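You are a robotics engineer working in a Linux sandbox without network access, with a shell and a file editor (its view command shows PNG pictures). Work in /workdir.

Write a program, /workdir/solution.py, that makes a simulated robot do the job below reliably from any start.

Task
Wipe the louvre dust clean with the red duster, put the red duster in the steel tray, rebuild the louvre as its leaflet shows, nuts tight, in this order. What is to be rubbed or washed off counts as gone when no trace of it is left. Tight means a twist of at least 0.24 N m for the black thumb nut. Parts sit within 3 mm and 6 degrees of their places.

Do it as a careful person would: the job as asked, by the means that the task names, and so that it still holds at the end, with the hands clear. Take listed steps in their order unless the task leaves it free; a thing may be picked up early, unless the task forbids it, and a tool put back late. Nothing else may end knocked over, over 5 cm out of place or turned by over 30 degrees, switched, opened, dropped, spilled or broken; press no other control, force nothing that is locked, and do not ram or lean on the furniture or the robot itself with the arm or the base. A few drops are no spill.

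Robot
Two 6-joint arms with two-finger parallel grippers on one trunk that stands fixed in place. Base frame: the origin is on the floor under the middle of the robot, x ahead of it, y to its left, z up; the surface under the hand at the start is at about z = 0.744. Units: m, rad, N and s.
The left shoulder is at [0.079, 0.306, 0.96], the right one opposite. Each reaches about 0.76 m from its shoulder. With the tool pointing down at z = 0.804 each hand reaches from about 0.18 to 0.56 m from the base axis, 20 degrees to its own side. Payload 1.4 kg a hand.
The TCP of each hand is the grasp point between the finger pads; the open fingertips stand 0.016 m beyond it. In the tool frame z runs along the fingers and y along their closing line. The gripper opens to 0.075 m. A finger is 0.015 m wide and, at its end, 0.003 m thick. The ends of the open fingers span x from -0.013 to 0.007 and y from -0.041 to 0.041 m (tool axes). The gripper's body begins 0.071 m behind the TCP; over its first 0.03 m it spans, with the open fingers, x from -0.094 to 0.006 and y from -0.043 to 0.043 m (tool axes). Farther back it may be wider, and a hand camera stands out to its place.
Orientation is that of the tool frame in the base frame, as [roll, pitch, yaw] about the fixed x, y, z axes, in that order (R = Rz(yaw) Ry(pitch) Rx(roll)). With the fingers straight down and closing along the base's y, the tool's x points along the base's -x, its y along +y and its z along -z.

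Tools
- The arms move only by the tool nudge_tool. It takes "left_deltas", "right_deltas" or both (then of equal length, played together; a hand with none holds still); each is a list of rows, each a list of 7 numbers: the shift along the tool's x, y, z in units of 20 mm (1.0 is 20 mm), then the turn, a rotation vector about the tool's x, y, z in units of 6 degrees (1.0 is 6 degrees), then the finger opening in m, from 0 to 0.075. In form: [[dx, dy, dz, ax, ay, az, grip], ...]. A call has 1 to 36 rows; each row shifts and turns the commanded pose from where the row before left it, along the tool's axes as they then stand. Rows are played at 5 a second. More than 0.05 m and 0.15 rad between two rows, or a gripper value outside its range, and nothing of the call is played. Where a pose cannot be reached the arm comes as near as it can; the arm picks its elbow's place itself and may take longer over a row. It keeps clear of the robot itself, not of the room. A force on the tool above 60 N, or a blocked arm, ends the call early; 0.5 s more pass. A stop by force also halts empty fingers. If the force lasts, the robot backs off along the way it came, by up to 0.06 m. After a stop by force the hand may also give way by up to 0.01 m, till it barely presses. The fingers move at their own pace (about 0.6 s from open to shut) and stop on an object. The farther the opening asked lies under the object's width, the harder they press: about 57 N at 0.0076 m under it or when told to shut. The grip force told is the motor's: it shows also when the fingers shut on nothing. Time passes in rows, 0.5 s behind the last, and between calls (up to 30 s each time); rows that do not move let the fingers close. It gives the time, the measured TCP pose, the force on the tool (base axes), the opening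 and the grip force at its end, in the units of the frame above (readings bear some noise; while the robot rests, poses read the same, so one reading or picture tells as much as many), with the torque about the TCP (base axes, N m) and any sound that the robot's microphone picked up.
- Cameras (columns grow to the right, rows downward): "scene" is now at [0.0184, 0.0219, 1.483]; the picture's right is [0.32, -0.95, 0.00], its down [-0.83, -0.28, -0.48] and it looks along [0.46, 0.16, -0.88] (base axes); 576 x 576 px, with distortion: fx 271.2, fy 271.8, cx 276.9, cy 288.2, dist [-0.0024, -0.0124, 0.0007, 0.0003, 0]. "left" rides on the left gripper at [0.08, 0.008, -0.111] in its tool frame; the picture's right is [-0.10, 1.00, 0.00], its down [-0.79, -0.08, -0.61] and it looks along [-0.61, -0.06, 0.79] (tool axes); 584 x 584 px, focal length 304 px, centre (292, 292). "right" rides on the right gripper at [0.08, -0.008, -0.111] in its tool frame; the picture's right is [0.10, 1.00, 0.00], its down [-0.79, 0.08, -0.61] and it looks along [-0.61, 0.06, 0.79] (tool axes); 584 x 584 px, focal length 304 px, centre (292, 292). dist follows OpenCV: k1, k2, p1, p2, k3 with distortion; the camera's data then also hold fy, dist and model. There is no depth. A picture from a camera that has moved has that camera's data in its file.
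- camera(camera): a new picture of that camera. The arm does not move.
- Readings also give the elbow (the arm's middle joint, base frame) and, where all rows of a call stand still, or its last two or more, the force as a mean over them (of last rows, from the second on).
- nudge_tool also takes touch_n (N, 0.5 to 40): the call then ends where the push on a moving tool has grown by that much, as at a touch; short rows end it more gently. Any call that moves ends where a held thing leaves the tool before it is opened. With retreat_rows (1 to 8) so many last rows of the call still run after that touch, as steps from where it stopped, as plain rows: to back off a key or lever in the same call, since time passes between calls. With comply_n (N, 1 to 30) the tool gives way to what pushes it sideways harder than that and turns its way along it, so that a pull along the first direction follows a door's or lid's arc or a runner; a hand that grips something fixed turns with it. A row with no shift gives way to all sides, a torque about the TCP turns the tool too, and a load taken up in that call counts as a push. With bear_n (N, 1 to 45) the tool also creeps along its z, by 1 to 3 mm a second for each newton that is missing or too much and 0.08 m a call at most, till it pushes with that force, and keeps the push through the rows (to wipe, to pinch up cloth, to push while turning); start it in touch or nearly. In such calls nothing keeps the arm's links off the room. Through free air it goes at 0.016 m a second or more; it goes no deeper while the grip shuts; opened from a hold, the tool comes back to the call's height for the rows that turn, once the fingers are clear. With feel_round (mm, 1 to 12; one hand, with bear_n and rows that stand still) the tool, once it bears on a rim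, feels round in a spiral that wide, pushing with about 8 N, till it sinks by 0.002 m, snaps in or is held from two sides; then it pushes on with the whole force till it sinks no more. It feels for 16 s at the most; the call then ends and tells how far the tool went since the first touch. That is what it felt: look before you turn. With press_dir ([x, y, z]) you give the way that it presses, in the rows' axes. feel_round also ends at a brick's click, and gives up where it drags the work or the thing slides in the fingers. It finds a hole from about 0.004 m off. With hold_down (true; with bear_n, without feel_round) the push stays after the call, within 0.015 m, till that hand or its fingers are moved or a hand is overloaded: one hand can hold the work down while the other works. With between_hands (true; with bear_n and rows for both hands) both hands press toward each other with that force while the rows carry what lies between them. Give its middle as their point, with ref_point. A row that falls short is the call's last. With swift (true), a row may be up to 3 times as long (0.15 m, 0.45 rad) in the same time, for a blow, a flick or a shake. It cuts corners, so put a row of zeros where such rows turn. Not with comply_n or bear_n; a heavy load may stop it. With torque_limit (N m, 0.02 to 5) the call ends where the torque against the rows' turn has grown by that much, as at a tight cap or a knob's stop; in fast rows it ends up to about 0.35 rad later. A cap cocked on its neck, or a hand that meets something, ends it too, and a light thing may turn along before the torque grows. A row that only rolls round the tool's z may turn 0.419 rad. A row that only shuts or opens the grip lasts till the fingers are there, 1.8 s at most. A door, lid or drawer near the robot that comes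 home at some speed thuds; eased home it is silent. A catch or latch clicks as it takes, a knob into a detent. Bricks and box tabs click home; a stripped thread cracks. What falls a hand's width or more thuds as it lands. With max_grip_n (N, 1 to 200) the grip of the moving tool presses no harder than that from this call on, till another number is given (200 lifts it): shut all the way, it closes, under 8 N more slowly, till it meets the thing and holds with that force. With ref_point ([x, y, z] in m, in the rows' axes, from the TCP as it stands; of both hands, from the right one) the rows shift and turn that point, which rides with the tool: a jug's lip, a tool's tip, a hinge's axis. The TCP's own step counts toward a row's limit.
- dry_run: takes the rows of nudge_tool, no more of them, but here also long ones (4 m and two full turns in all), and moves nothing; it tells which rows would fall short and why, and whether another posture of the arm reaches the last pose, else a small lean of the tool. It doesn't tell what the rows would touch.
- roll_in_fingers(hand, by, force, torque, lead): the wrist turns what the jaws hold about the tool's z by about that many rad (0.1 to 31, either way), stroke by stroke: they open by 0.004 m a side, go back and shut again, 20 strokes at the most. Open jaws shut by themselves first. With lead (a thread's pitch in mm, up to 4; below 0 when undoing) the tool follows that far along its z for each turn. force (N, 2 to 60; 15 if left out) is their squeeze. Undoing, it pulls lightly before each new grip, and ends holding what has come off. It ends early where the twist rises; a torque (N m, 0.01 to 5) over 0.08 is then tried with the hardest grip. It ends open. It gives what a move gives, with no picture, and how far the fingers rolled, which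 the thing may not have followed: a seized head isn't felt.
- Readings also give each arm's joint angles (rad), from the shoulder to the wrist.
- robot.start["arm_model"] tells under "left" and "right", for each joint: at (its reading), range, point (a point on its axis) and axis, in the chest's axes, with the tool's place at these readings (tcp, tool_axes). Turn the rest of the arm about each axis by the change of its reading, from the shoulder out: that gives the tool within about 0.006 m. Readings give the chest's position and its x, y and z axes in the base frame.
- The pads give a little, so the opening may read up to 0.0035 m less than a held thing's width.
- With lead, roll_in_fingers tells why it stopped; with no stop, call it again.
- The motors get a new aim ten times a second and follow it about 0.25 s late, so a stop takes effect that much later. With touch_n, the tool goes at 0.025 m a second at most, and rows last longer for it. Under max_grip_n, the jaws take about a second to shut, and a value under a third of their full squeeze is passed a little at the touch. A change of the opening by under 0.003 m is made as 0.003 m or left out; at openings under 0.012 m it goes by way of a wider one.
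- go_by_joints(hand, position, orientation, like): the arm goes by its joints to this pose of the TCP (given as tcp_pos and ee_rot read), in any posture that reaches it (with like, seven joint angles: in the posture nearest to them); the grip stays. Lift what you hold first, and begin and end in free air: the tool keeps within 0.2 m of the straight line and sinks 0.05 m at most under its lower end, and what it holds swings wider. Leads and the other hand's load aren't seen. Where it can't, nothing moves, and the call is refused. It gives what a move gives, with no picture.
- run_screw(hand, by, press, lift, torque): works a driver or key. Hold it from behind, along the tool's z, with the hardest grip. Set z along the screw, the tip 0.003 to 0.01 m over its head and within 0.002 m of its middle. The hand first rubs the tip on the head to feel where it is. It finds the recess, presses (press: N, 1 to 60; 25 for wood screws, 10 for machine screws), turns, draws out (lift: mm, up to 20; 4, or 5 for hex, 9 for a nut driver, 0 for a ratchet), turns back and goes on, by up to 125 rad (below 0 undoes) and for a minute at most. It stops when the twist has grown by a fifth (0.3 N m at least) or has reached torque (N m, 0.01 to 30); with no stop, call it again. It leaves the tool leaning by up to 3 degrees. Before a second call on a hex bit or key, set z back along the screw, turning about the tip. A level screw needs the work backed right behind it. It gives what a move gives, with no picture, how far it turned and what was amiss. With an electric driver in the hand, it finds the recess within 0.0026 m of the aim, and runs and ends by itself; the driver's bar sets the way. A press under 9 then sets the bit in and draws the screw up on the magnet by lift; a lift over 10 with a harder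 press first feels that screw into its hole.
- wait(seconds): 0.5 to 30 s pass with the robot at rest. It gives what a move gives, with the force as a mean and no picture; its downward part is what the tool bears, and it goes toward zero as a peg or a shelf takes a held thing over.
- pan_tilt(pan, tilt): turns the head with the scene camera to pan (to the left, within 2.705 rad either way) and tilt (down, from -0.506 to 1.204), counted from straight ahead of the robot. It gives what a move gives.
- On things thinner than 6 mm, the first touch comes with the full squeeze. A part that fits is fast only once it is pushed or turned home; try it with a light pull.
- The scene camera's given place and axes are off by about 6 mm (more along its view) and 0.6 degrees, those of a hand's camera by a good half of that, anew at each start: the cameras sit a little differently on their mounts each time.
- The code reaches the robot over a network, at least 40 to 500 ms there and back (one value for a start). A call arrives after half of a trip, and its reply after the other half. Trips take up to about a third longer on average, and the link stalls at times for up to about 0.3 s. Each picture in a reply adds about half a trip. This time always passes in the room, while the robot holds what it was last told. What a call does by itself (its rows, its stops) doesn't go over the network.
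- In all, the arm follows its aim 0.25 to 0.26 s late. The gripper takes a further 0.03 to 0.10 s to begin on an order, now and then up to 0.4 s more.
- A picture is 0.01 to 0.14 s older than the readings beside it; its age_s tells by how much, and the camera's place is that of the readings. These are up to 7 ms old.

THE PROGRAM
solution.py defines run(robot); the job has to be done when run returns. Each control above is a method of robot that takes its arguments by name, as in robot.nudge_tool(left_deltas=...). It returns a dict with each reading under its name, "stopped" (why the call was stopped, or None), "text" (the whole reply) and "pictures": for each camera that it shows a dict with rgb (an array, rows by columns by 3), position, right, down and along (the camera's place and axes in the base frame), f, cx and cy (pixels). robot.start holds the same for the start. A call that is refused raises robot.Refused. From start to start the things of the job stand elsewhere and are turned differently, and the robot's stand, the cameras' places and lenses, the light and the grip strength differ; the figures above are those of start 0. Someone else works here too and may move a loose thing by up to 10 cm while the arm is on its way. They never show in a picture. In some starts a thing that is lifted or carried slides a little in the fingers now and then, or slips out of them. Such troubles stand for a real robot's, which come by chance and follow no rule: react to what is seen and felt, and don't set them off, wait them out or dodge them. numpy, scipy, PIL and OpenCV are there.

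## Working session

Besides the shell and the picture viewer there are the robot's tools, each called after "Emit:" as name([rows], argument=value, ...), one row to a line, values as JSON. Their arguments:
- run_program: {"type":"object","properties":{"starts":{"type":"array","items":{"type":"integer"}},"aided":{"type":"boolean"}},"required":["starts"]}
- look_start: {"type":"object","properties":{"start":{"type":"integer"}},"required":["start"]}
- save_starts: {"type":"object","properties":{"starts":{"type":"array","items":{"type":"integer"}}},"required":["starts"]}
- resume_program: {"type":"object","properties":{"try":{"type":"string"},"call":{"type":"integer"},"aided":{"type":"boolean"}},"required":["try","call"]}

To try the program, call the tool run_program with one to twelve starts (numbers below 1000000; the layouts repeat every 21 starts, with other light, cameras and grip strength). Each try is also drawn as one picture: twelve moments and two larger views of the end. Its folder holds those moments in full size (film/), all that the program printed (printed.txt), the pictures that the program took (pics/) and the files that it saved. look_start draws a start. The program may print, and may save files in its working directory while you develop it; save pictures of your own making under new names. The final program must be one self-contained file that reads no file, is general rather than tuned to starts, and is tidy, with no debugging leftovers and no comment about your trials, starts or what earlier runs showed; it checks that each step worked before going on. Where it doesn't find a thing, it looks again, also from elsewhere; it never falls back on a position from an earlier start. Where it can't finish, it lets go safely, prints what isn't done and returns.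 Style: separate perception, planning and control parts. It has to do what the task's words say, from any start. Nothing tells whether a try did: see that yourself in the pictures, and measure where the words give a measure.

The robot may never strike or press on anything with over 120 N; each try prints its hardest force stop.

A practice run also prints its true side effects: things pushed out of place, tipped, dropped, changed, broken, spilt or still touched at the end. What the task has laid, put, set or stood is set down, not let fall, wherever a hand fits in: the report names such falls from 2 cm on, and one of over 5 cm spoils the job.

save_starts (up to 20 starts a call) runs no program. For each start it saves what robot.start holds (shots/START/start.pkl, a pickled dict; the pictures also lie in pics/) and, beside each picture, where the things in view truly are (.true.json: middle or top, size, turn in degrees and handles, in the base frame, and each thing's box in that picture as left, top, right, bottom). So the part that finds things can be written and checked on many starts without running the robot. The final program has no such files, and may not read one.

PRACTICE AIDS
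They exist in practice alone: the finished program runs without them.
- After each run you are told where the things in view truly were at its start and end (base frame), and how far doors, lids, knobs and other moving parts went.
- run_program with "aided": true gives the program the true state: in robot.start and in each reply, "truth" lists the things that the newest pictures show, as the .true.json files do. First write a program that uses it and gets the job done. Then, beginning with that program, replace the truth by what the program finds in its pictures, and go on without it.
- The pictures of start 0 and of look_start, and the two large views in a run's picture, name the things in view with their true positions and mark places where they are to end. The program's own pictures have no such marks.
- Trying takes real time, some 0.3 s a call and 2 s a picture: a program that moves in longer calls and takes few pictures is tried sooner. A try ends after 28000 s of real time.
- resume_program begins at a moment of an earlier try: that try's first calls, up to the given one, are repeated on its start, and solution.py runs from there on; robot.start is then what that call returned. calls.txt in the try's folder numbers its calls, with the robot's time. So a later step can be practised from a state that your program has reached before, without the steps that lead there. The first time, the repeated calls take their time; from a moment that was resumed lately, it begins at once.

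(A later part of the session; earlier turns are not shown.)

Emit:
resume_program(try="047_start181", call=756)

```text
start 181: the program ran to its end; ended at 1448 s after 11 calls; force stops 0; side effects: none; picture: runs/049_start181/film.png
truly, at the start (base frame, m): red duster middle [0.49, -0.432, 0.762], its own corners [[0.479, -0.394, 0.741], [0.42, -0.403, 0.746], [0.492, -0.489, 0.746], [0.521, -0.402, 0.748]], 22% lying open; louvre dust middle [0.479, -0.126, 0.777], turned -99.0 degrees; steel tray top [0.308, -0.564, 0.745], turned -80.0 degrees; washed vane middle [0.343, 0.228, 0.761], turned -96.0 degrees; washed vane middle [0.34, 0.202, 0.761], turned -96.0 degrees; washed vane middle [0.337, 0.176, 0.761], turned -96.0 degrees; washed vane middle [0.334, 0.151, 0.761], turned -96.0 degrees; washed vane middle [0.331, 0.125, 0.761], turned -96.0 degrees; washed vane middle [0.26, -0.325, 0.761], turned -101.0 degrees; washed vane middle [0.255, -0.35, 0.761], turned -101.0 degrees; washed vane middle [0.251, -0.376, 0.761], turned -101.0 degrees; washed vane middle [0.246, -0.401, 0.761], turned -101.0 degrees; tie bar middle [0.561, -0.162, 0.749], turned -99.0 degrees; trim strip middle [0.456, 0.33, 0.756], turned -5.0 degrees; trim strip middle [0.451, 0.27, 0.756], turned -5.0 degrees; black thumb nut middle [0.537, 0.423, 0.747], turned -156.0 degrees
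truly, at the end (base frame, m): red duster middle [0.319, -0.566, 0.765], its own corners [[0.323, -0.544, 0.746], [0.298, -0.498, 0.745], [0.317, -0.619, 0.75], [0.35, -0.559, 0.747]], 20% lying open; steel tray top [0.308, -0.564, 0.745], turned -80.0 degrees; washed vane middle [0.365, 0.005, 0.764], turned -99.0 degrees; washed vane middle [0.361, -0.023, 0.763], turned -99.0 degrees; washed vane middle [0.357, -0.051, 0.763], turned -99.0 degrees; washed vane middle [0.353, -0.078, 0.763], turned -99.0 degrees; washed vane middle [0.349, -0.106, 0.763], turned -99.0 degrees; washed vane middle [0.343, -0.133, 0.763], turned -99.0 degrees; washed vane middle [0.341, -0.161, 0.763], turned -99.0 degrees; washed vane middle [0.336, -0.189, 0.763], turned -99.0 degrees; washed vane middle [0.331, -0.217, 0.763], turned -99.0 degrees; tie bar middle [0.348, -0.106, 0.778], turned -98.0 degrees; trim strip middle [0.435, -0.119, 0.78], turned -98.0 degrees; trim strip middle [0.262, -0.094, 0.78], turned -99.0 degrees; black thumb nut middle [0.457, 0.027, 0.789], turned 164.0 degrees; black thumb nut middle [0.284, 0.054, 0.789], turned 147.0 degrees
-22 0.033 [0.4989, 0.1003, 0.7822] 0.0323 None None
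0 0 [0.4984, 0.1007, 0.7819] 0.0 None None
-20 0 [0.5011, 0.101, 0.7616] 0.0 None None
0 0.033 [0.5014, 0.1009, 0.7617] 0.033 None None
20 0.033 [0.4949, 0.1034, 0.7679] 0.033 None None
0 0 [0.4951, 0.1029, 0.7692] 0.0 None None
-20 0 [0.5001, 0.1013, 0.7612] 0.0 None None
0 0.033 [0.5006, 0.1014, 0.7613] 0.033 None None
20 0.033 [0.4953, 0.1033, 0.7674] 0.033 None None
0 0 [0.4946, 0.1035, 0.7674] 0.0 None None
```

```bash
cd /workdir; python -c "
import cv2,numpy as np,glob
fs=sorted(glob.glob('runs/049_start181/pics/*.png'))[-1:]
g=lambda n:cv2.resize((255*(cv2.imread(n)/255.)**0.6).astype('uint8'),(500,500),interpolation=cv2.INTER_CUBIC)
cv2.imwrite('v/a.png',np.hstack([g(f) for f in fs]))"
```

```text
(no output)
```

View /workdir/v/a.png

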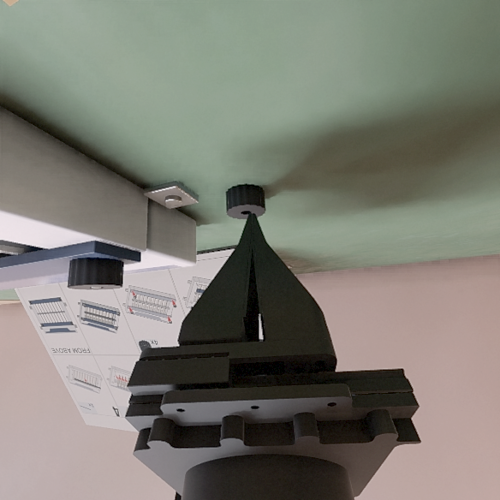

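```bash
cd /workdir && cat > solution.py <<'E'
import numpy as np
def run(robot):
    def dark():
        r=robot.camera(camera='left');g=r['pictures']['left']['rgb'][242:262,268:300].mean();print(round(r['t'],1),round(g))
    dark()
    for s in (0.5,1,2,5):
        r=robot.wait(seconds=s);print(r.get('sound'));dark()
    for g in (0.04,0.033,0.075):
        robot.nudge_tool(left_deltas=[[0,0,0,0,0,0,g]]);print(g);dark()
E
```

```text
(no output)
```

Emit:
resume_program(try="047_start181", call=756)

```text
start 181: the program crashed; ended at 1432 s after 1 calls; force stops 0; side effects: louvre nut3 is still touched; picture: runs/050_start181/film.png
truly, at the start (base frame, m): red duster middle [0.49, -0.432, 0.762], its own corners [[0.479, -0.394, 0.741], [0.42, -0.403, 0.746], [0.492, -0.489, 0.746], [0.521, -0.402, 0.748]], 22% lying open; louvre dust middle [0.479, -0.126, 0.777], turned -99.0 degrees; steel tray top [0.308, -0.564, 0.745], turned -80.0 degrees; washed vane middle [0.343, 0.228, 0.761], turned -96.0 degrees; washed vane middle [0.34, 0.202, 0.761], turned -96.0 degrees; washed vane middle [0.337, 0.176, 0.761], turned -96.0 degrees; washed vane middle [0.334, 0.151, 0.761], turned -96.0 degrees; washed vane middle [0.331, 0.125, 0.761], turned -96.0 degrees; washed vane middle [0.26, -0.325, 0.761], turned -101.0 degrees; washed vane middle [0.255, -0.35, 0.761], turned -101.0 degrees; washed vane middle [0.251, -0.376, 0.761], turned -101.0 degrees; washed vane middle [0.246, -0.401, 0.761], turned -101.0 degrees; tie bar middle [0.561, -0.162, 0.749], turned -99.0 degrees; trim strip middle [0.456, 0.33, 0.756], turned -5.0 degrees; trim strip middle [0.451, 0.27, 0.756], turned -5.0 degrees; black thumb nut middle [0.537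, 0.423, 0.747], turned -156.0 degrees
truly, at the end (base frame, m): red duster middle [0.319, -0.566, 0.765], its own corners [[0.323, -0.544, 0.746], [0.298, -0.498, 0.745], [0.317, -0.619, 0.75], [0.35, -0.559, 0.747]], 20% lying open; steel tray top [0.308, -0.564, 0.745], turned -80.0 degrees; washed vane middle [0.365, 0.005, 0.764], turned -99.0 degrees; washed vane middle [0.361, -0.023, 0.763], turned -99.0 degrees; washed vane middle [0.357, -0.051, 0.763], turned -99.0 degrees; washed vane middle [0.353, -0.078, 0.763], turned -99.0 degrees; washed vane middle [0.349, -0.106, 0.763], turned -99.0 degrees; washed vane middle [0.343, -0.133, 0.763], turned -99.0 degrees; washed vane middle [0.341, -0.161, 0.763], turned -99.0 degrees; washed vane middle [0.336, -0.189, 0.763], turned -99.0 degrees; washed vane middle [0.331, -0.217, 0.763], turned -99.0 degrees; tie bar middle [0.348, -0.106, 0.778], turned -98.0 degrees; trim strip middle [0.435, -0.119, 0.78], turned -98.0 degrees; trim strip middle [0.262, -0.094, 0.78], turned -99.0 degrees; black thumb nut middle [0.457, 0.027, 0.789], turned 164.0 degrees; black thumb nut middle [0.284, 0.054, 0.789], turned 147.0 degrees
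Traceback (most recent call last):
  File "solution.py", line 5, in run
    dark()
    ~~~~^^
  File "solution.py", line 4, in dark
    r=robot.camera(camera='left');g=r['pictures']['left']['rgb'][242:262,268:300].mean();print(round(r['t'],1),round(g))
                                                                                                     ~^^^^^
KeyError: 't'
```

```bash
cd /workdir && sed -i "s/round(r\['t'\],1),//" solution.py
```

```text
(no output)
```

Emit:
resume_program(try="047_start181", call=756)

```text
start 181: the program ran to its end; ended at 1446 s after 15 calls; force stops 0; side effects: none; picture: runs/051_start181/film.png
truly, at the start (base frame, m): red duster middle [0.49, -0.432, 0.762], its own corners [[0.479, -0.394, 0.741], [0.42, -0.403, 0.746], [0.492, -0.489, 0.746], [0.521, -0.402, 0.748]], 22% lying open; louvre dust middle [0.479, -0.126, 0.777], turned -99.0 degrees; steel tray top [0.308, -0.564, 0.745], turned -80.0 degrees; washed vane middle [0.343, 0.228, 0.761], turned -96.0 degrees; washed vane middle [0.34, 0.202, 0.761], turned -96.0 degrees; washed vane middle [0.337, 0.176, 0.761], turned -96.0 degrees; washed vane middle [0.334, 0.151, 0.761], turned -96.0 degrees; washed vane middle [0.331, 0.125, 0.761], turned -96.0 degrees; washed vane middle [0.26, -0.325, 0.761], turned -101.0 degrees; washed vane middle [0.255, -0.35, 0.761], turned -101.0 degrees; washed vane middle [0.251, -0.376, 0.761], turned -101.0 degrees; washed vane middle [0.246, -0.401, 0.761], turned -101.0 degrees; tie bar middle [0.561, -0.162, 0.749], turned -99.0 degrees; trim strip middle [0.456, 0.33, 0.756], turned -5.0 degrees; trim strip middle [0.451, 0.27, 0.756], turned -5.0 degrees; black thumb nut middle [0.537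, 0.423, 0.747], turned -156.0 degrees
truly, at the end (base frame, m): red duster middle [0.319, -0.566, 0.765], its own corners [[0.323, -0.544, 0.746], [0.298, -0.498, 0.745], [0.317, -0.619, 0.75], [0.35, -0.559, 0.747]], 20% lying open; steel tray top [0.308, -0.564, 0.745], turned -80.0 degrees; washed vane middle [0.365, 0.005, 0.764], turned -99.0 degrees; washed vane middle [0.361, -0.023, 0.763], turned -99.0 degrees; washed vane middle [0.357, -0.051, 0.763], turned -99.0 degrees; washed vane middle [0.353, -0.078, 0.763], turned -99.0 degrees; washed vane middle [0.349, -0.106, 0.763], turned -99.0 degrees; washed vane middle [0.343, -0.133, 0.763], turned -99.0 degrees; washed vane middle [0.341, -0.161, 0.763], turned -99.0 degrees; washed vane middle [0.336, -0.189, 0.763], turned -99.0 degrees; washed vane middle [0.331, -0.217, 0.763], turned -99.0 degrees; tie bar middle [0.348, -0.106, 0.778], turned -98.0 degrees; trim strip middle [0.435, -0.119, 0.78], turned -98.0 degrees; trim strip middle [0.262, -0.094, 0.78], turned -99.0 degrees; black thumb nut middle [0.457, 0.027, 0.789], turned 164.0 degrees; black thumb nut middle [0.284, 0.054, 0.789], turned 147.0 degrees
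4
None
4
None
4
None
105
None
99
0.04
95
0.033
97
0.075
88
```

```bash
cd /workdir && cat src/60_room.py; cat dev/ed.py; cat dev/job.py | cut -c1-260
```

```text
# ======================================================================================================
# Planning: what stands in the room, and how to keep clear of it
# ======================================================================================================


class Room:
    """All that a hand must not run into, as blocks."""

    BODY_MARGIN = 0.006
    WRIST_RADIUS = 0.045

    def __init__(self, base):
        self.platform = Box(base @ pose([0.036, 0, 0.882]), (0.24, 0.83, 0.05))
        self.table = np.array([-0.15, 0.3, -0.4, 0.4])
        self.leaflet, self.idle_arm, self.things, self.lost, self.bare_stands, self.held = [], [], [], [], [], None

    def all_of(self, part, fitted=False):
        return [thing for thing in self.things if thing.part is part and thing.fitted == fitted]

    def lose(self, thing):
        self.things = [other for other in self.things if other is not thing]
        self.lost.append(thing)

    def tall_blocks(self, without=()):
        """The leaflet, the robot itself, and the walls, which may begin right behind the table and to its left."""
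        walls = [Box.between(-2, 2, self.table[3] + 0.01, 2, -1, 2), Box.between(self.table[1] + 0.01, 2, -2, 2, -1, 2)]
        return walls + self.leaflet + [self.platform] + [block for block in self.idle_arm if block not in without]

    def blocks(self, without=()):
        return self.tall_blocks(without) + self.low_blocks(without)

    def low_blocks(self, without=()):
        loose = [thing.box() for thing in self.things if thing not in without and thing is not self.held]
        return FRAME_BLOCKS + STUD_BLOCKS + FRAME_FEET + loose + [box for _, box in self.bare_stands] + [box for thing in self.things for box in thing.stand]

    def all_but(self, part):
        """Blocks for all on the table that is known not to be a loose part of this kind."""
        others = [thing for thing in self.things if (thing.part is not part or thing.fitted or thing.astray) and thing.part is not DUSTER]
        stands = [box for thing in others if thing.part is not part for box in thing.stand]
        stands += [box for owner, box in self.bare_stands if owner is not part]
        return FRAME_BLOCKS + STUD_BLOCKS + FRAME_FEET + self.leaflet + stands + [thing.box(0.002) for thing in others]

    def area_round(self, point, reach):
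        """The bounds of a square round a point, kept off the table's far and side edges."""
        top = self.table + [0, -0.02, 0.02, -0.02]
        return np.clip(np.repeat(point[:2], 2) + reach * np.array([-1, 1, -1, 1]), np.repeat(top[::2], 2), np.repeat(top[1::2], 2))

    @staticmethod
    def distance(points, blocks, limit=0.07):
        """For each row of points, how near it comes to a block; nothing counts beyond the limit."""
        nearest = np.full(len(points), limit)
        middles = points.mean(1)
        sizes = norm(points - middles[:, None]).max(1)
        for block in blocks:
            near = block.distance(middles) < sizes + nearest
            if near.any():
                nearest[near] = np.minimum(nearest[near], block.distance(points[near]).min(1))
        return nearest

    def clearance(self, tools, opening, without=(), load=None, table=True):
        """How far the hand, and the points of a load in tool axes, stay from everything at each pose."""
        fingers, body = Hand.skin(opening)
        fingers, body = apply(tools, fingers if load is None else np.vstack([fingers, load])), apply(tools, body)
        blocks = self.blocks(without)
        wrist = apply(tools, [Kinematics.TOOL_TO_WRIST, (-0.044, 0, -0.24)])
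        gaps = [self.distance(fingers, blocks), self.distance(body, blocks) - self.BODY_MARGIN,
                self.distance(wrist, self.tall_blocks(without), 0.12) - self.WRIST_RADIUS, body[..., 2].min(1) - TABLE - self.BODY_MARGIN]
        return np.min(gaps + [fingers[..., 2].min(1) - TABLE] * table, 0)


def eased(count):
    return (1 - np.cos(np.pi * np.arange(1, count + 1) / count)) / 2


def route(room, calibration, start, goal, opening, load=None):
    """Joint angles from start to goal, arched as little as keeps the hand clear; and how clear it stays."""
    shares = np.linspace(0, 1, 41)
    straight = start + np.outer(shares, goal - start)
    arch = np.sin(np.pi * shares)[:, None] ** 0.8
    best = None
    for lift, draw in ((0, 0), (0.08, 0), (0.16, 0), (0.16, 0.12), (0.3, 0.1), (0.3, 0.3), (0.45, 0.15), (0.5, 0.45), (0.7, 0.5)):
        path = straight + arch * [0, -lift, draw, lift - draw, 0, 0]
        path = np.clip(path, Kinematics.LOW + 0.02, Kinematics.HIGH - 0.02)
        tools = calibration.tool(path)
        gaps = room.clearance(tools, opening, load=load)
        travel = np.r_[0, np.cumsum(norm(np.diff(place_of(tools), axis=0)))]
        wanted = np.minimum(0.025, np.minimum(gaps[0] + 0.15 * travel, gaps[-1] + 0.15 * (travel[-1] - travel)))
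        lack = (wanted - gaps).max()
        if best is None or lack < best[0] - 0.001:
            best = lack, path, gaps.min()
        if lack < 0.002:
            break
    return best[1:]


def parking_place(room, calibration):
    """The hand drawn in beside its shoulder, swung as far outward as the room allows."""
    kinematics = calibration.kinematics
    swings = kinematics.side * np.arange(90, -21, -10) * DEG
    tools = pose(kinematics.root + np.c_[0.24 * np.cos(swings), 0.24 * np.sin(swings), np.full(len(swings), 0.03)],
                 tool_axes(swings, 5 * DEG))
    joints = kinematics.inverse(tools)
    gaps = np.minimum.accumulate(room.clearance(calibration.tool(joints), Hand.OPEN)[::-1])[::-1]
    return joints[np.argmax(gaps >= min(0.04, gaps.max()))]


def viewpoint(room, calibration, now, points, yaw=None, nearest=0.13, gap=0.03, load=None):
    """Joint angles from which the camera sees the points steeply and large; and a cost, infinite if there are none."""
    points = np.atleast_2d(points)
    middle = points.mean(0)
    outward = middle - place_of(calibration.root)
    heading = np.arctan2(outward[1], outward[0])
    yaws, tilts, distances, leads = grid(heading + span(105, 15) * DEG, np.arange(0, 46, 9) * DEG,
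                                         nearest * 1.2 ** np.arange(7), np.array([8, 16, 24]) * DEG)
    axes = tool_axes(yaws, tilts)
    rays = (axes @ np.c_[-np.sin(leads), 0 * leads, np.cos(leads)][..., None])[..., 0]
    tools = pose(middle - rays * distances[:, None] - axes @ place_of(calibration.mount), axes)
    joints = calibration.rough_joints(tools)
    seen = apply(inv(tools @ calibration.mount), points)
    seen = seen[..., :2] / np.maximum(seen[..., 2:], 1e-3)
    eyes = place_of(tools @ calibration.mount)[:, None]
    hidden = np.any([block.hides(points, eyes) for block in [*FRAME_CORE, room.platform.grown(0.015)]], 0)
    missed = (hidden | (np.abs(seen[..., 0]) > 0.88) | (seen[..., 1] < -0.88) | (seen[..., 1] > -0.17)).mean(1)
    costs = 1.5 * (tilts + leads) ** 2 + 1.5 * np.log(distances / nearest) + 8 * missed + 0.15 * norm(joints - now)
    costs += 0.2 * np.abs(yaws - heading) if yaw is None else np.abs(wrap(yaws - yaw))
    costs[(calibration.kinematics.slack(joints) < 0.08) | (norm(place_of(tools)[:, :2] - place_of(calibration.root)[:2]) < 0.17)] = np.inf
    for batch in np.array_split(np.argsort(costs)[:np.isfinite(costs).sum()], 12):
        clear = batch[room.clearance(tools[batch], Hand.OPEN, load=load) > gap] if len(batch) else batch
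        if len(clear):
            return joints[clear[0]], costs[clear[0]]
    return None, np.inf
def sub(f,*pairs):
    import glob
    f=glob.glob('/workdir/src/%s*'%f)[0] if f[0].isdigit() else '/workdir/'+f
    s=open(f).read()
    for a,b in pairs:
        assert a in s,(f,a);s=s.replace(a,b)
    open(f,'w').write(s)
def cut(f,a,b,new):
    import glob
    f=glob.glob('/workdir/src/%s*'%f)[0] if f[0].isdigit() else '/workdir/'+f
    s=open(f).read();i=s.index(a);j=s.index(b,i+1) if b else len(s);open(f,'w').write(s[:i]+new+s[j:])
def before(cls,name,fn):
    f=getattr(cls,name)
    def g(self,*a,**k): fn(self,*a,**k);return f(self,*a,**k)
    setattr(cls,name,g)
_LF=[None]
wrap_method(Fit,'__init__',lambda f,r,*a,**k:_LF.__setitem__(0,f))
FT=lambda:f'fit {_LF[0].matched}/{_LF[0].seen}/{_LF[0].total} {(_LF[0].motion*SC).round(1)}'
Trouble.__init__=lambda s,*a:LOG('TROUBLE',*a)
wrap_method(Job,'do',lambda j,r,*a:r and LOG('SKIPPED',r))
before(Job,'do',lambda j,*a:checkpoint(j,j.robot,j.steps[0][0] if j.steps and a[0]!='finish' else 'finish'))
wrap_method(Workplace,'take_stock',lambda c,r,p,parts,*a:LOG('stock',' '.join(f'{t.part.name.split()[-1]}({t.place[0,3]*1000:.0f},{t.place[1,3]*1000:.0f})' for t in r),[len(c.room.all_of(P)) for P in Job.STOCK]))
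before(Fitter,'pick',lambda s,g:LOG('grasp',g.arm.name,round(g.cost,2),TL(g.tool),'->',TL(g.goal@g.hold)))
wrap_method(Arm,'set_fingers',lambda a,r,*x:LOG('fingers',a.opening,a.squeeze))
_KD=[]
wrap_method(Arm,'press',lambda a,r,T,**k:(LOG(' press',(a.miss(T)*SC).round(1)[3:],a.force[2]),_KD.append((a.name,a.q,a.aimed_joints,a.force,a.moment))))
before(Arm,'comb',lambda a,T,p,r:LOG('comb',r*1000))
wrap_method(Arm,'poise',lambda a,r,T,*x:LOG(' poise',(a.miss(T)*SC).round(1)[2:]))
wrap_method(Fitter,'carry',lambda s,r,h:LOG('held',r or 'UNSEEN',FT(),TRUE(s.workplace,s.grasp.thing.part.name,place_of(_LF[0].place)),'mine',P6(s.grasp.arm.tool@s.in_hand@pose([0,0,-s.grasp.thing.part.size[2]/2]))))
wrap_method(Fitter,'swing_onto_far_stud',lambda s,r,*a:LOG('swung',r,FT()))
wrap_method(Fitter,'work_in',lambda s,r,T,p,e:LOG('in',r,s.grasp.thing.part.name[-3:],((apply(s.grasp.arm.tool,[p])-apply(T,[p]))[0]@s.grasp.goal[:3,:3]*1000).round(1)))
wrap_method(Fitter,'is_caught',lambda s,r,*a:LOG('caught',r))
_H={}
wrap_method(NutSetter,'sinks_at',lambda s,r,*a:_H.__setitem__('pk',_H.get('pk',0)+1))
wrap_method(NutSetter,'set_on',lambda s,r:LOG('in',r,'nut',(s.miss()@_H['job'].fitter.grasp.goal[:3,:3]*1000).round(1),'pecks',_H.pop('pk')-1))
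wrap_method(BarLayer,'move',lambda s,r,*a:_H.setdefault('mv',[]).append((place_of(inv(s.pocket)@s.arm.tool@s.corner)*[1,-s.side,1]/MM).round().astype(int)))
wrap_method(BarLayer,'lay_in',lambda s,r:LOG('laid',r,*_H.pop('mv')[:6]))
def _slid(a,r,rep):
    j=_H.get('job');f=j and getattr(j,'fitter',None)
    if not(f and f.grasp and f.grasp.arm is a and f.in_hand is not None): return
    P=f.grasp.thing.part;c=apply(a.tool@f.in_hand,[[0,0,-P.size[2]/2]])[0]
    if _H.get('g') is not f.grasp: _H.update(g=f.grasp,p=None,lost=False)
    if not f.holding and a.opening<P.size[1] and not _H['lost']: LOG('  LOST',P.name,a.opening,(c*1000).round());_H['lost']=True
    ts=sorted([(apply(j.workplace.base,[t['centre']])[0],t) for t in rep.get('truth',[]) if P.name in t['name'] and 'centre' in t],key=lambda x:norm(x[0]-c))[:1]
    if ts and norm(ts[0][0]-c)<0.06 and f.holding:
        p=apply(inv(a.tool),[ts[0][0]-_OFF(j.workplace)])[0];p=apply(inv(f.grasp.hold@pose()) if 0 else f.grasp.hold,[p])[0]
        if _H['p'] is None: _H['p']=p
        elif norm(p-_H['p'])>0.0035: LOG('  SLID',P.name.split()[-1],((p-_H['p'])*1000).round(),'tilt',ts[0][1].get('tilt'),'h',round(c[2]*1000));_H['p']=p
def _OFF(c):
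    TRUE(c,'',0*UP) if not hasattr(c,'Fi') else 0
    return -apply(c.Fi@inv(c.base),[[0,0,0]])[0] if hasattr(c,'Fi') else 0
wrap_method(Arm,'take',_slid)
wrap_method(Fitter,'sits_right',lambda s,r,a,T,P,g,*x:LOG('sits',r,TRUE(s.workplace,P.name,place_of(g))))
wrap_method(Arm,'settle',lambda a,r,T,*x:'VERB' in globals() and LOG('  settle q',((a.q-a.calibration.joints(T))*1000).round(),'aim',((a.aimed_joints-a.calibration.joints(T))*1000).round(),'lag',(a.lag*1000).round()))
before(Arm,'drag',lambda a,T,w:LOG('drag',a.name,TL(T),w*1000))
def _far(j):
    j.workplace.find({NUT:1});n=max(j.room.all_of(NUT),key=lambda n:min(norm(place_of(n.place)-place_of(a.calibration.root)) for a in j.workplace.arms));j.fitter.take([n],[pose([*STUDS[0],0.019])]);j.fitter.put_aside()
Job.far=_far
_TW=[]
wrap_method(NutDriver,'offset',lambda s,r:r>.0035 and _TW.append('o%d'%round(r*1000)))
wrap_method(NutDriver,'stroke',lambda s,r,*a:_TW.append('S' if s.arm.stopped else round(float(s.arm.moment[2])*100)))
wrap_method(NutDriver,'tighten',lambda s,r:_TW.append('T%d'%round(s.arm.moment[2]*100)))
def _rd(s,r): LOG('driven',r,s.arm.name,round((s.turning.first-s.turning.last)/DEG),TL(s.turning.tools(0.))[-20:],*_TW);_TW.clear()
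wrap_method(NutDriver,'run_down',_rd)
before(Wiper,'take',lambda s,p:LOG('pinch',p.arm.name,round(p.cost,2),TL(p.tool),P6(p.cloth.place)))
wrap_method(Wiper,'wipe',lambda s,r,d:LOG('wiped',TL(s.arm.tool)))
wrap_method(Wiper,'dust_left',lambda s,r:LOG('dust left',r))
wrap_method(Cloth,'lies_in',lambda s,r,t,*x:LOG('in tray',r,(lambda l:((np.abs(l)<TRAY.size[:2]/2+0.008).all(1).mean().round(2),l.mean(0)*1000))(apply(inv(t.place),s.points)[:,:2])))
wrap_method(Workplace,'hunt',lambda s,r,ps,P,T:LOG('HUNT',P.name,P6(T),r is not None and (P6(r),r[2,:3].round(2)),TRUE(s,P.name,place_of(T if r is None else r))))
def _wrapf(name,after):
    f=globals()[name]
    def g(*a,**k):
        r=f(*a,**k);after(r,*a,**k);return r
    globals()[name]=g
_wrapf('dust_in',lambda r,p:LOG('dust',r[0].mean().round(2),r[1].sum()))
_wrapf('seated_place',lambda r,p,P,g,*a:LOG('  seen',r is not None and (untwist(inv(g)@r)*SC)[[1,5]].round(1)))
_wrapf('route',lambda r,*a:r[1]<0.003 and LOG('ROUTE GAP',round(r[1]*1000,1)))
def run(robot):
    robot=Spy(robot)
    try:
        job=restore(robot) or Job(robot)
        if 'STEPS' in globals(): job.steps=STEPS(job.steps)
        _H['job']=job
        job.run()
        while 'GOON' in globals() and job.steps and job.workplace: LOG('SKIPPED');job.run()
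        LOG('END t',robot.t,'real',round(_time.time()-_T0),'left',len(job.steps))
    except Exception: LOG(_tb.format_exc());print(_tb.format_exc()[-200:])
    dump(robot,kd=_KD)
```

```bash
cd /workdir && python - <<'E'
import sys;sys.path.insert(0,'dev')
from ed import *
sub('85',('''        self.carry(0.025)
        self.grasp.arm.glide(raised(self.grasp.goal @ inv(self.in_hand), 0.025))
        self.grasp.arm.press(raised(self.grasp.goal @ inv(self.in_hand), self.grasp.overhang - 0.002))
        self.release()
''','''        self.carry(0.025)
        for _ in range(3):
            self.grasp.arm.glide(raised(self.grasp.goal @ inv(self.in_hand), 0.025))
            self.grasp.arm.press(raised(self.grasp.goal @ inv(self.in_hand), self.grasp.overhang - 0.002))
            if self.release():
                return
        raise Trouble(f"the {self.grasp.thing.part.name} does not come off the fingers")
'''),
('''    def release(self):
        arm, thing = self.grasp.arm, self.grasp.thing
        arm.let_go(thing.part.size[1] + 0.009)
        thing.place, thing.astray = self.grasp.goal, not (thing.part is NUT and on_table(self.grasp.goal))
        self.grasp = self.room.held = None
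        arm.glide(raised(arm.tool, 0.04), step=0.008)
''','''    def release(self):
        """Lets go and lifts the hand. Tells whether the part stayed; a nut that clings to a finger is gripped again."""
        arm, thing = self.grasp.arm, self.grasp.thing
        arm.let_go(thing.part.size[1] + 0.009)
        arm.glide(raised(arm.tool, 0.04), step=0.008)
        if thing.part is NUT:
            arm.set_fingers(0, NutDriver.RUNNING_GRIP)
        if self.holding:
            return False
        thing.place, thing.astray = self.grasp.goal, not (thing.part is NUT and on_table(self.grasp.goal))
        self.grasp = self.room.held = None
        return True
'''))
sub('90',('''        if not fitter.insert():
            raise Trouble(f"the {part.name} does not go into its seat")
        fitter.release()
''','''        if not (fitter.insert() and fitter.release()):
            raise Trouble(f"the {part.name} does not go into its seat")
'''),
('''        if fitter.holding and fitter.misfits > 1 and part is not VANE:
''','''        if fitter.holding and part is not VANE and (fitter.misfits > 1 or not fitter.is_bound_for(goal)):
'''))
sub('85',('''    def is_held_back(self):''','''    def is_bound_for(self, goal):
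        return norm(place_of(self.grasp.goal) - place_of(goal)) < 0.001

    def is_held_back(self):'''))
E
sed -n 75,270p src/65_grasps.py
```

```text
        self.arm, self.thing, self.grip, self.cost = arm, thing, GRIPS[thing.part], np.inf
        grip = self.grip
        goals = (np.array(goals)[:, None] @ grip.turns).reshape(-1, 4, 4)
        for roll, depth in grip.rough_ways if rough else grip.ways:
            holds, overhang = grip.holds(roll, depth), max(depth - thing.part.size[2], 0)
            ends = raised(goals[:, None] @ (grip.holds() if grip.squares_up else holds), max(0.003, overhang + 0.0015))
            starts = (thing.place @ grip.turns)[:, None] @ holds
            here = hand_costs(room, arm.calibration, starts, grip.opening, [thing])
            here[apply(starts, grip.tips)[..., 2].min(-1) < TABLE - 0.002] = np.inf
            there = hand_costs(room, arm.calibration, ends, thing.part.size[1] + 0.008, [thing])
            if thing.part is NUT and not rough:
                stretched = norm((place_of(ends) - place_of(arm.calibration.root))[..., :2]) > 0.52
                there += AWKWARD * stretched + AWKWARD * (not on_table(thing.place))
            costs = here.min(0) + there.min(0) + grip.costs + 8 * abs(roll) + 3 * (depth < grip.depth)
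            best = costs.argmin()
            if costs[best] < self.cost:
                self.cost, self.hold, self.overhang = costs[best], holds[best], overhang
                self.turn, self.goal = grip.turns[here[:, best].argmin()], goals[there[:, best].argmin()]

    @property
    def tool(self):
        return self.thing.place @ self.turn @ self.hold


def best_grasp(room, arms, things, goals, rough=False):
    """The cheapest grasp of any of the things, with a preference for the arm that is at work."""
    return min((Grasp(room, arm, thing, goals, rough) for arm in arms for thing in things),
               key=lambda grasp: grasp.cost + 0.8 * grasp.arm.parked)


def free_spots(room, calibrations, room_needed, without=(), most=4):
    """A few bare places on the table, well apart from each other and as handy as can be for all these arms."""
    points = np.stack(grid(np.arange(-0.08, 0.31, 0.02), span(0.54, 0.02), [TABLE]), -1)
    blocks = room.leaflet + room.low_blocks(without) + [Box.between(-0.1, 0.1, -0.15, 0.15, TABLE, 0)]
    points = points[room.distance(points[:, None], blocks, 1.0) > room_needed]
    costs = np.max([np.abs(norm((points - place_of(calibration.root))[:, :2]) - 0.38) for calibration in calibrations], 0)
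    spots = []
    for point in points[np.argsort(costs + 0.3 * norm(points))]:
        if len(spots) < most and all(norm(point - spot) > 0.06 for spot in spots):
            spots.append(point)
    return spots


def stopovers(room, arms, part, goals, limit=np.inf):
    """Places where a part can be put down on its way, and from which a hand gets it to one of the goals at less than this cost."""
    if part is NUT:
        spots = np.array([(-0.129, v, TABLE) for v in (-0.06, 0, 0.06)])
        spots = [*spots[room.distance(spots[:, None], room.low_blocks()) > 0.025]]
        places = [pose(spot + NUT.size[2] * UP) for spot in spots + free_spots(room, [arm.calibration for arm in arms], 0.035, most=6)]
    else:
        shifts = {STRIP: (0, -0.042, 0.042), BAR: (0,)}.get(part, ())
        places = [flat_pose(u, v, part.size[2], np.pi / 2) for u in (-0.04, 0.04) for v in shifts]
    costs = [best_grasp(room, arms, [Thing(part, place, astray=True)], goals).cost for place in places]
    return [place for place, cost in zip(places, costs) if cost < min(limit, min(costs) + AWKWARD / 2)]


def heading_to(calibration, point):
    outward = point - place_of(calibration.root)
    return np.arctan2(outward[1], outward[0])


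def within_reach(calibration, tool):
    """The pose, drawn toward the shoulder as far as it takes to reach it."""
    inward = -rot_about(2, heading_to(calibration, place_of(tool)))[:, 0]
    tools = shifted(tool, np.outer(np.arange(0, 0.2, 0.005), inward))
    return tools[np.argmax(calibration.kinematics.slack(calibration.rough_joints(tools)) > 0.03)]


def lifted(room, calibration, tool, load):
    """The pose to which a hand lifts its load: up, and out from under the robot's platform."""
    platform = room.platform
    beneath = platform.half[0] + 0.025 - apply(inv(platform.middle) @ tool, load)[:, 0].min()
    return within_reach(calibration, shifted(tool, HOVER * UP + max(beneath, 0) * platform.middle[:3, 0]))


def lookout(room, calibration, tool, shifts, steeply=False):
    """The first pose, of those shifted (ahead, aside, up) from a tool pose, that the open hand can take."""
    aside = np.cross(UP, np.cross(tool[:3, 1], UP))
    rights = (np.arcsin(-tool[2, 0]) - 8 * DEG) * np.array([1, 0.5, 0] if steeply else [0])
    tools = np.vstack([shifted(tool @ pose(rotation=rot_about(1, right)), np.array(shifts) * MM @ [np.cross(aside, UP), aside, UP])
                       for right in rights])
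    fine = calibration.kinematics.slack(calibration.rough_joints(tools)) > 0.03
    fine &= room.clearance(tools, Hand.OPEN) > 0.012
    in_sight = ~room.platform.grown(0.015).hides(place_of(tool), place_of(tools @ calibration.mount))
    return tools[np.argmax(fine * (1 + in_sight))] if fine.any() else within_reach(calibration, raised(tool, HOVER))


class Turning:
    """The longest stroke in which an arm can turn a nut that sits on its stud."""

    OPENING = 0.04

    def __init__(self, room, arm, nut):
        self.arm, self.place, self.cost = arm, pose(place_of(nut.place)), np.inf
        yaws = heading_to(arm.calibration, place_of(nut.place)) + span(110, 5) * DEG
        holds = raised(GRIPS[NUT].holds(), 0.0015)
        tools = (self.place @ flat_pose(0, 0, 0, yaws))[:, None] @ holds
        free = hand_costs(room, arm.calibration, tools, self.OPENING, [nut] + room.all_of(STRIP, fitted=True)) < 3
        for hold, tilt, column in zip(holds, Grip.TILTS, free.T):
            stroke = yaws[largest_patch(column)]
            stroke = stroke[np.abs(stroke - np.median(stroke)) < 85 * DEG] if len(stroke) else stroke
            cost = 3 / np.ptp(stroke) + 3 * tilt ** 2 + (tilt < 0) if len(stroke) > 6 else np.inf
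            if cost < self.cost:
                self.cost, self.hold, self.first, self.last, self.upright = cost, hold, stroke[-1], stroke[0], tilt < 12 * DEG

    def tools(self, yaws):
        return self.place @ flat_pose(0, 0, 0, yaws) @ self.hold


def on_fingertips(points, axes):
    return pose(points - axes @ [0, 0, Hand.TIP], axes)


class Pinch:
    """The best way for an arm to pinch up the duster, as near its middle as it can."""

    OPENING = 0.05

    def __init__(self, room, arm, cloth):
        middle, heading = place_of(cloth.place), heading_to(arm.calibration, place_of(cloth.place))
        inner = cloth.points[cloth.hem_distances >= min(0.018, 0.7 * cloth.hem_distances.max())]
        aims = middle - np.outer(np.arange(0, 0.061, 0.015), rot_about(2, heading)[:, 0])
        spots = inner[norm(inner[:, None, :2] - aims[:, :2]).argmin(0)] * [1, 1, 0] + (TABLE + 0.002) * UP
        index, yaws, tilts = grid(range(len(spots)), heading + span(45, 15) * DEG, np.arange(0, 45, 4) * DEG)
        tools = on_fingertips(spots[index], tool_axes(yaws, tilts))
        under = [tray for tray in room.all_of(TRAY) if norm(place_of(tray.place) - middle) < 0.08]
        costs = hand_costs(room, arm.calibration, tools, self.OPENING, room.all_of(DUSTER) + under)
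        costs += 2 * tilts ** 2 + (norm((spots[index] - middle)[:, :2]) / 0.03) ** 2
        self.arm, self.cloth, self.tool, self.cost = arm, cloth, tools[costs.argmin()], costs.min()


def leaning(room, arm, points, without=()):
    """The tool axes with which the shut fingertips get best to all these points, and their cost."""
    points = np.array(points)
    farthest = points[norm(points - place_of(arm.calibration.root)).argmax()]
    yaws, tilts, spins = grid(heading_to(arm.calibration, farthest) + span(20, 20) * DEG, np.arange(0, 66, 5) * DEG, span(90, 45) * DEG)
    axes = tool_axes(yaws, tilts) @ rot_about(2, spins)
    without = [*without, *room.all_of(DUSTER), *room.all_of(TRAY)]
    costs = hand_costs(room, arm.calibration, on_fingertips(points[:, None], axes), 0.01, without)
    costs = costs.max(0) + 2 * tilts ** 2 + 0.3 * spins ** 2
    return axes[costs.argmin()], costs.min()


def is_free_way(room, thing, way):
    """Whether a nut or the duster can be slid this way over the table."""
    path = np.r_[place_of(thing.place)[:2], TABLE + 0.006] + np.outer(np.linspace(0, 1, 12), way)
    gaps, needed = room.distance(path[:, None], room.blocks([thing])), 0.015 if thing.part is NUT else 0.05
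    return gaps.min() >= min(gaps[0] - 0.001, needed) and gaps[-1] > needed + 0.003


class Drag:
    """How an arm can hook its shut fingers behind a nut, or into the duster, and draw it to where it is handy."""

    def __init__(self, room, arm, thing, is_handy, beyonds=(0.026, 0.02, 0.015)):
        self.arm, self.thing, self.cost = arm, thing, np.inf
        middle = np.r_[place_of(thing.place)[:2], TABLE + (0.007 if thing.part is NUT else 0.001)]
        turns, leans, spins, beyonds = grid(span(90, 15) * DEG, np.arange(0, 66, 4) * DEG, span(90, 45) * DEG, beyonds)
        yaws = heading_to(arm.calibration, middle) + turns
        inward, axes = -rot_about(2, yaws)[:, :, 0], tool_axes(yaws, leans) @ rot_about(2, spins)
        tools = on_fingertips(middle - inward * beyonds[:, None], axes) @ pose([0.003, 0, 0])
        costs = hand_costs(room, arm.calibration, tools, 0, [thing], hover=0.02)
        costs += leans ** 2 + 0.5 * turns ** 2 + 2 * np.cos(spins) ** 2 - 200 * beyonds
        options = []
        for turn, length in itertools.product(np.unique(turns), (0.035, 0.06, 0.09, 0.13, 0.17)):
            way = length * inward[turns == turn][0]
            best = np.flatnonzero((turns == turn) & np.isfinite(costs))
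            if len(best) and is_free_way(room, thing, way):
                ends = costs[best] + hand_costs(room, arm.calibration, shifted(tools[best], way), 0, [thing], hover=0.02)
                options.append((ends.min() + 10 * length, tools[best[ends.argmin()]], way))
        for cost, tool, way in sorted(options, key=lambda option: option[0]):
            if np.isfinite(cost) and is_handy(thing.moved(0.8 * way)):
                self.cost, self.tool, self.way = cost, tool, way * min(1, 0.07 / norm(way))
                break


def best_drag(room, arms, things, is_handy):
    return min((Drag(room, arm, thing, is_handy) for arm in arms for thing in things), key=lambda drag: drag.cost)


def is_out_of_reach(room, arms, nut):
    nearest = min(norm((place_of(nut.place) - place_of(arm.calibration.root))[:2]) for arm in arms)
    return nearest > 0.66 and all(np.isinf(Drag(room, arm, nut, lambda _: True, beyonds=[0.026]).cost) for arm in arms)


def rake_strokes(room, nut, is_handy):
    """Poses for a trim strip that slants down to the table behind a nut, each with the way that draws the nut to hand."""
    strokes, blocks = [], room.blocks([nut] + room.all_of(STRIP))
    for turn in rot_about(2, span(90, 15) * DEG):
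        ways = [way for way in np.outer(np.arange(0.06, 0.23, 0.04), -turn[:, 0]) if is_free_way(room, nut, way)]
        way = next((way for way in ways if is_handy(nut.moved(0.8 * way))), None)
        for pitch in () if way is None else np.array([19, 24, 30]) * DEG:
            end = np.r_[place_of(nut.place)[:2], TABLE] + (0.024 + NUT.size[2] / np.tan(pitch)) * turn[:, 0]
            place = pose(end, turn @ rot_about(1, pitch)) @ pose(STRIP.size * [-0.5, 0, 1])
            if room.distance(apply(shifted(place, np.outer([0, 0.5, 1], way)), STRIP.skin()), blocks).min() > 0.004:
                strokes.append((place, way - 0.012 * turn[:, 0]))
    return strokes
```

```bash
cd /workdir && ./lg 047_start159 0 90 | cut -c1-200; grep -h 'ROUTE GAP' runs/04[37]_*/log.txt | awk '{print $NF}' | sort -n | tr '\n' ' '; ./nt 047 | cut -c1-200
```

```text
0 == finding the louvre and its parts t 0.0 real 0
5 stock duster(197-248) tray(-4-476) strip(57408) strip(59468) vane(9293) vane(15319) vane(4268) vane(-2242) vane(-37-291) vane(-7216) vane(-42-239) vane(-40-265) vane(-37-318) bar(23479) nut(107529) 
5 == wiping the dust off t 9.3 real 19
18 drag right [210.9 -244.4 -21.2] yaw -87.6 tilt 0.0 roll 40.0 [-34.97 -1.45 -0] |[-3.1 0.9 13.3] 0.6 |[3.6 -0.4 5.8] -0.3
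28 stock duster(157-249) [1 1 2 9 1 4]
31 drag right [172 -245.6 -20.4] yaw -87.6 tilt 0.0 roll 36.0 [-34.97 -1.46 -0] |[6.3 -0.1 8.5] 1.7 |[5.7 -0.6 5.1] -0.7
37 stock duster(125-250) [1 1 2 9 1 4]
37 pinch right 0.63 [114.5 -252.4 -18.7] yaw 2.4 tilt 32.0 roll 0.0 [125.1 -250.1 -1 0] |[2.3 -1.6 5.7] 2.3
43 fingers 0.0041 19.7 |[2.2 0.3 4.9] 2.2
51 wiped [122.5 -133.4 137.7] yaw -76.1 tilt -0.1 roll 56.8
53 dust 0.08 33
53 ROUTE GAP 0.6
55 dust 0.36 93
57 dust 0.21 0
59 dust 0.05 0
61 dust 0.34 0
61 dust left True |[0.5 0.3 3.8] 2.3
67 wiped [125 -129.1 138.2] yaw -76.0 tilt -0.4 roll 58.0
69 dust 0.06 21
69 ROUTE GAP -0.8
71 dust 0.04 0
73 dust 0.17 0
75 dust 0.09 0
77 dust 0.39 0
77 dust left True |[3.4 1.3 4.3] 2.5
83 wiped [127.4 -127.4 139.2] yaw -75.3 tilt -0.2 roll 58.8
85 dust 0.05 1
85 ROUTE GAP -1.0
87 dust 0.07 106
89 dust 0.23 0
-1.4 -1.4 -1.1 -1.0 -0.8 0.6 0.7 0.8 1.1 1.6 2.1 2.4 152  p1 6.2t T52 z-0.1  p1 6.2t T58o4o4 z-0.  p1 6.2t T59 z-0.5  p2 6.2t T53 z-0.
154  p4 6.7t T59o6 z0.2  p3 8.9t T46o4o5 z0.7  p1 8.7t T57o4 z0.1  p1 6.4t T48 z0.5
155  p1 6.2t T63o4 z0.3  p1 6.7t T46o4 z-0.1  p1 8.9t T49 z0.4  p1 6.2t T55 z0.7
156  p5 6.2t T64 z0.2  p8 6.2t T55o5 z0.2  p1 7.3t T54o5 z-0.  p1 6.1t T48o4 z0.4
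157  p1 6.2t T67o4 z0.5  p1 5.6t T72o5o4o4o4o4o4o4o4 z1.  p1 6.2t T70 z0.3  p1 6.2t T57o4 z0.3
158  p1 6.2t T58 z0.3  p6 6.2t T60 z0.1  p1 6.2t T67 z0.2  p1 6.2t T60 z0.5
159  p1 8.0t T49 z0.2  p4 6.7t T47 z0.7  p4 7.8t T57o4o4 z-0.5  p1 6.2t T56o4o4 z0.4
160  p4 8.9t T63 z-0.  p1 7.6t T47o4 z0.5  p4  p1 6.2t T52o4o4 z-0.1  p20 6.4t T57 z-0.
161  p1 7.1t T50o5 z0.3  p1 6.2t T81 z0.2  p1 6.2t T55o4 z0.1  p1 6.2t T56o4 z1.
172  p3 5.5t T97o4o11o9 z0.  p1 6.7t T80o4 z0.5  p1 6.2t T55o5o5 z0.2  p1 6.2t T54 z0.3
181  p2 6.2t T48 z0.4  p1 6.2t T49 z0.6  p2 6.2t T56o4o5 z0.3
193  p8 6.2t T67 z0.3  p1 6.2t T48o5 z0.7  p1 6.2t T49o6o4 z0.7  p1 6.2t T52 z0.4
```

```bash
cd /workdir && ./lg 047_start159 88 135 | cut -c1-200; cd dev; python t29.py 480 4 047_start159 53,55,61,69,73,77,87,93; sed -n '/^BAND/,/^def /p;/^def dust_in/,/^def /p' ../src/50_finding.py
```

```text
89 dust 0.23 0
91 dust 0.09 0
93 dust 0.28 0
93 dust left True
93 TROUBLE some dust is still to be seen |[1.1 0.9 5] 3.5
99 wiped [125.9 -132 140.4] yaw -75.4 tilt 0.1 roll 57.8
101 dust 0.07 0
101 ROUTE GAP -1.1
103 dust 0.05 78
105 dust 0.19 0
107 dust 0.1 0
109 dust 0.27 0
109 dust left True |[3.4 1.4 5.3] 2.1
115 wiped [125.8 -132.2 141.5] yaw -75.3 tilt 0.0 roll 58.6
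117 dust 0.07 0
117 ROUTE GAP -1.4
119 dust 0.05 87
121 dust 0.25 0
123 dust 0.08 0
125 dust 0.26 0
125 dust left True |[4.3 1.4 5.2] 2.9
131 wiped [126.3 -128.9 142.5] yaw -75.6 tilt -0.1 roll 59.1
133 dust 0.07 0
133 ROUTE GAP -1.4
135 dust 0.0 0
BAND = np.stack(grid(np.arange(123, 151, 1.5), np.arange(-102, 103, 1.5), [0]), -1) * MM
BAND = BAND[np.abs(BAND[:, 1]) < 0.085 + 0.7 * (BAND[:, 0] - 0.119)]


def dust_in(picture):
def dust_in(picture):
    """For each point of the blue band: whether it is seen steeply enough to judge it, and whether it is dusty."""
    pixels = picture.project(BAND)
    near_duster = cv2.dilate(opened(picture.tone("red") > 0.3, 3).astype(np.float32), np.ones((15, 15)))
    steep = picture.eye[2] > 0.6 * norm(picture.eye - BAND)
    seen = picture.shows(BAND) & steep & (picture.read(near_duster, pixels) == 0)
    if seen.sum() < 60:
        return seen & False, seen & False
    tan = picture.read(cv2.GaussianBlur(-hue_of(picture).sum(2), (0, 0), 1.5), pixels)
    return seen, seen & (tan > min(np.percentile(tan[seen], 40) + 0.2, -0.12))


def on_table(place):
```

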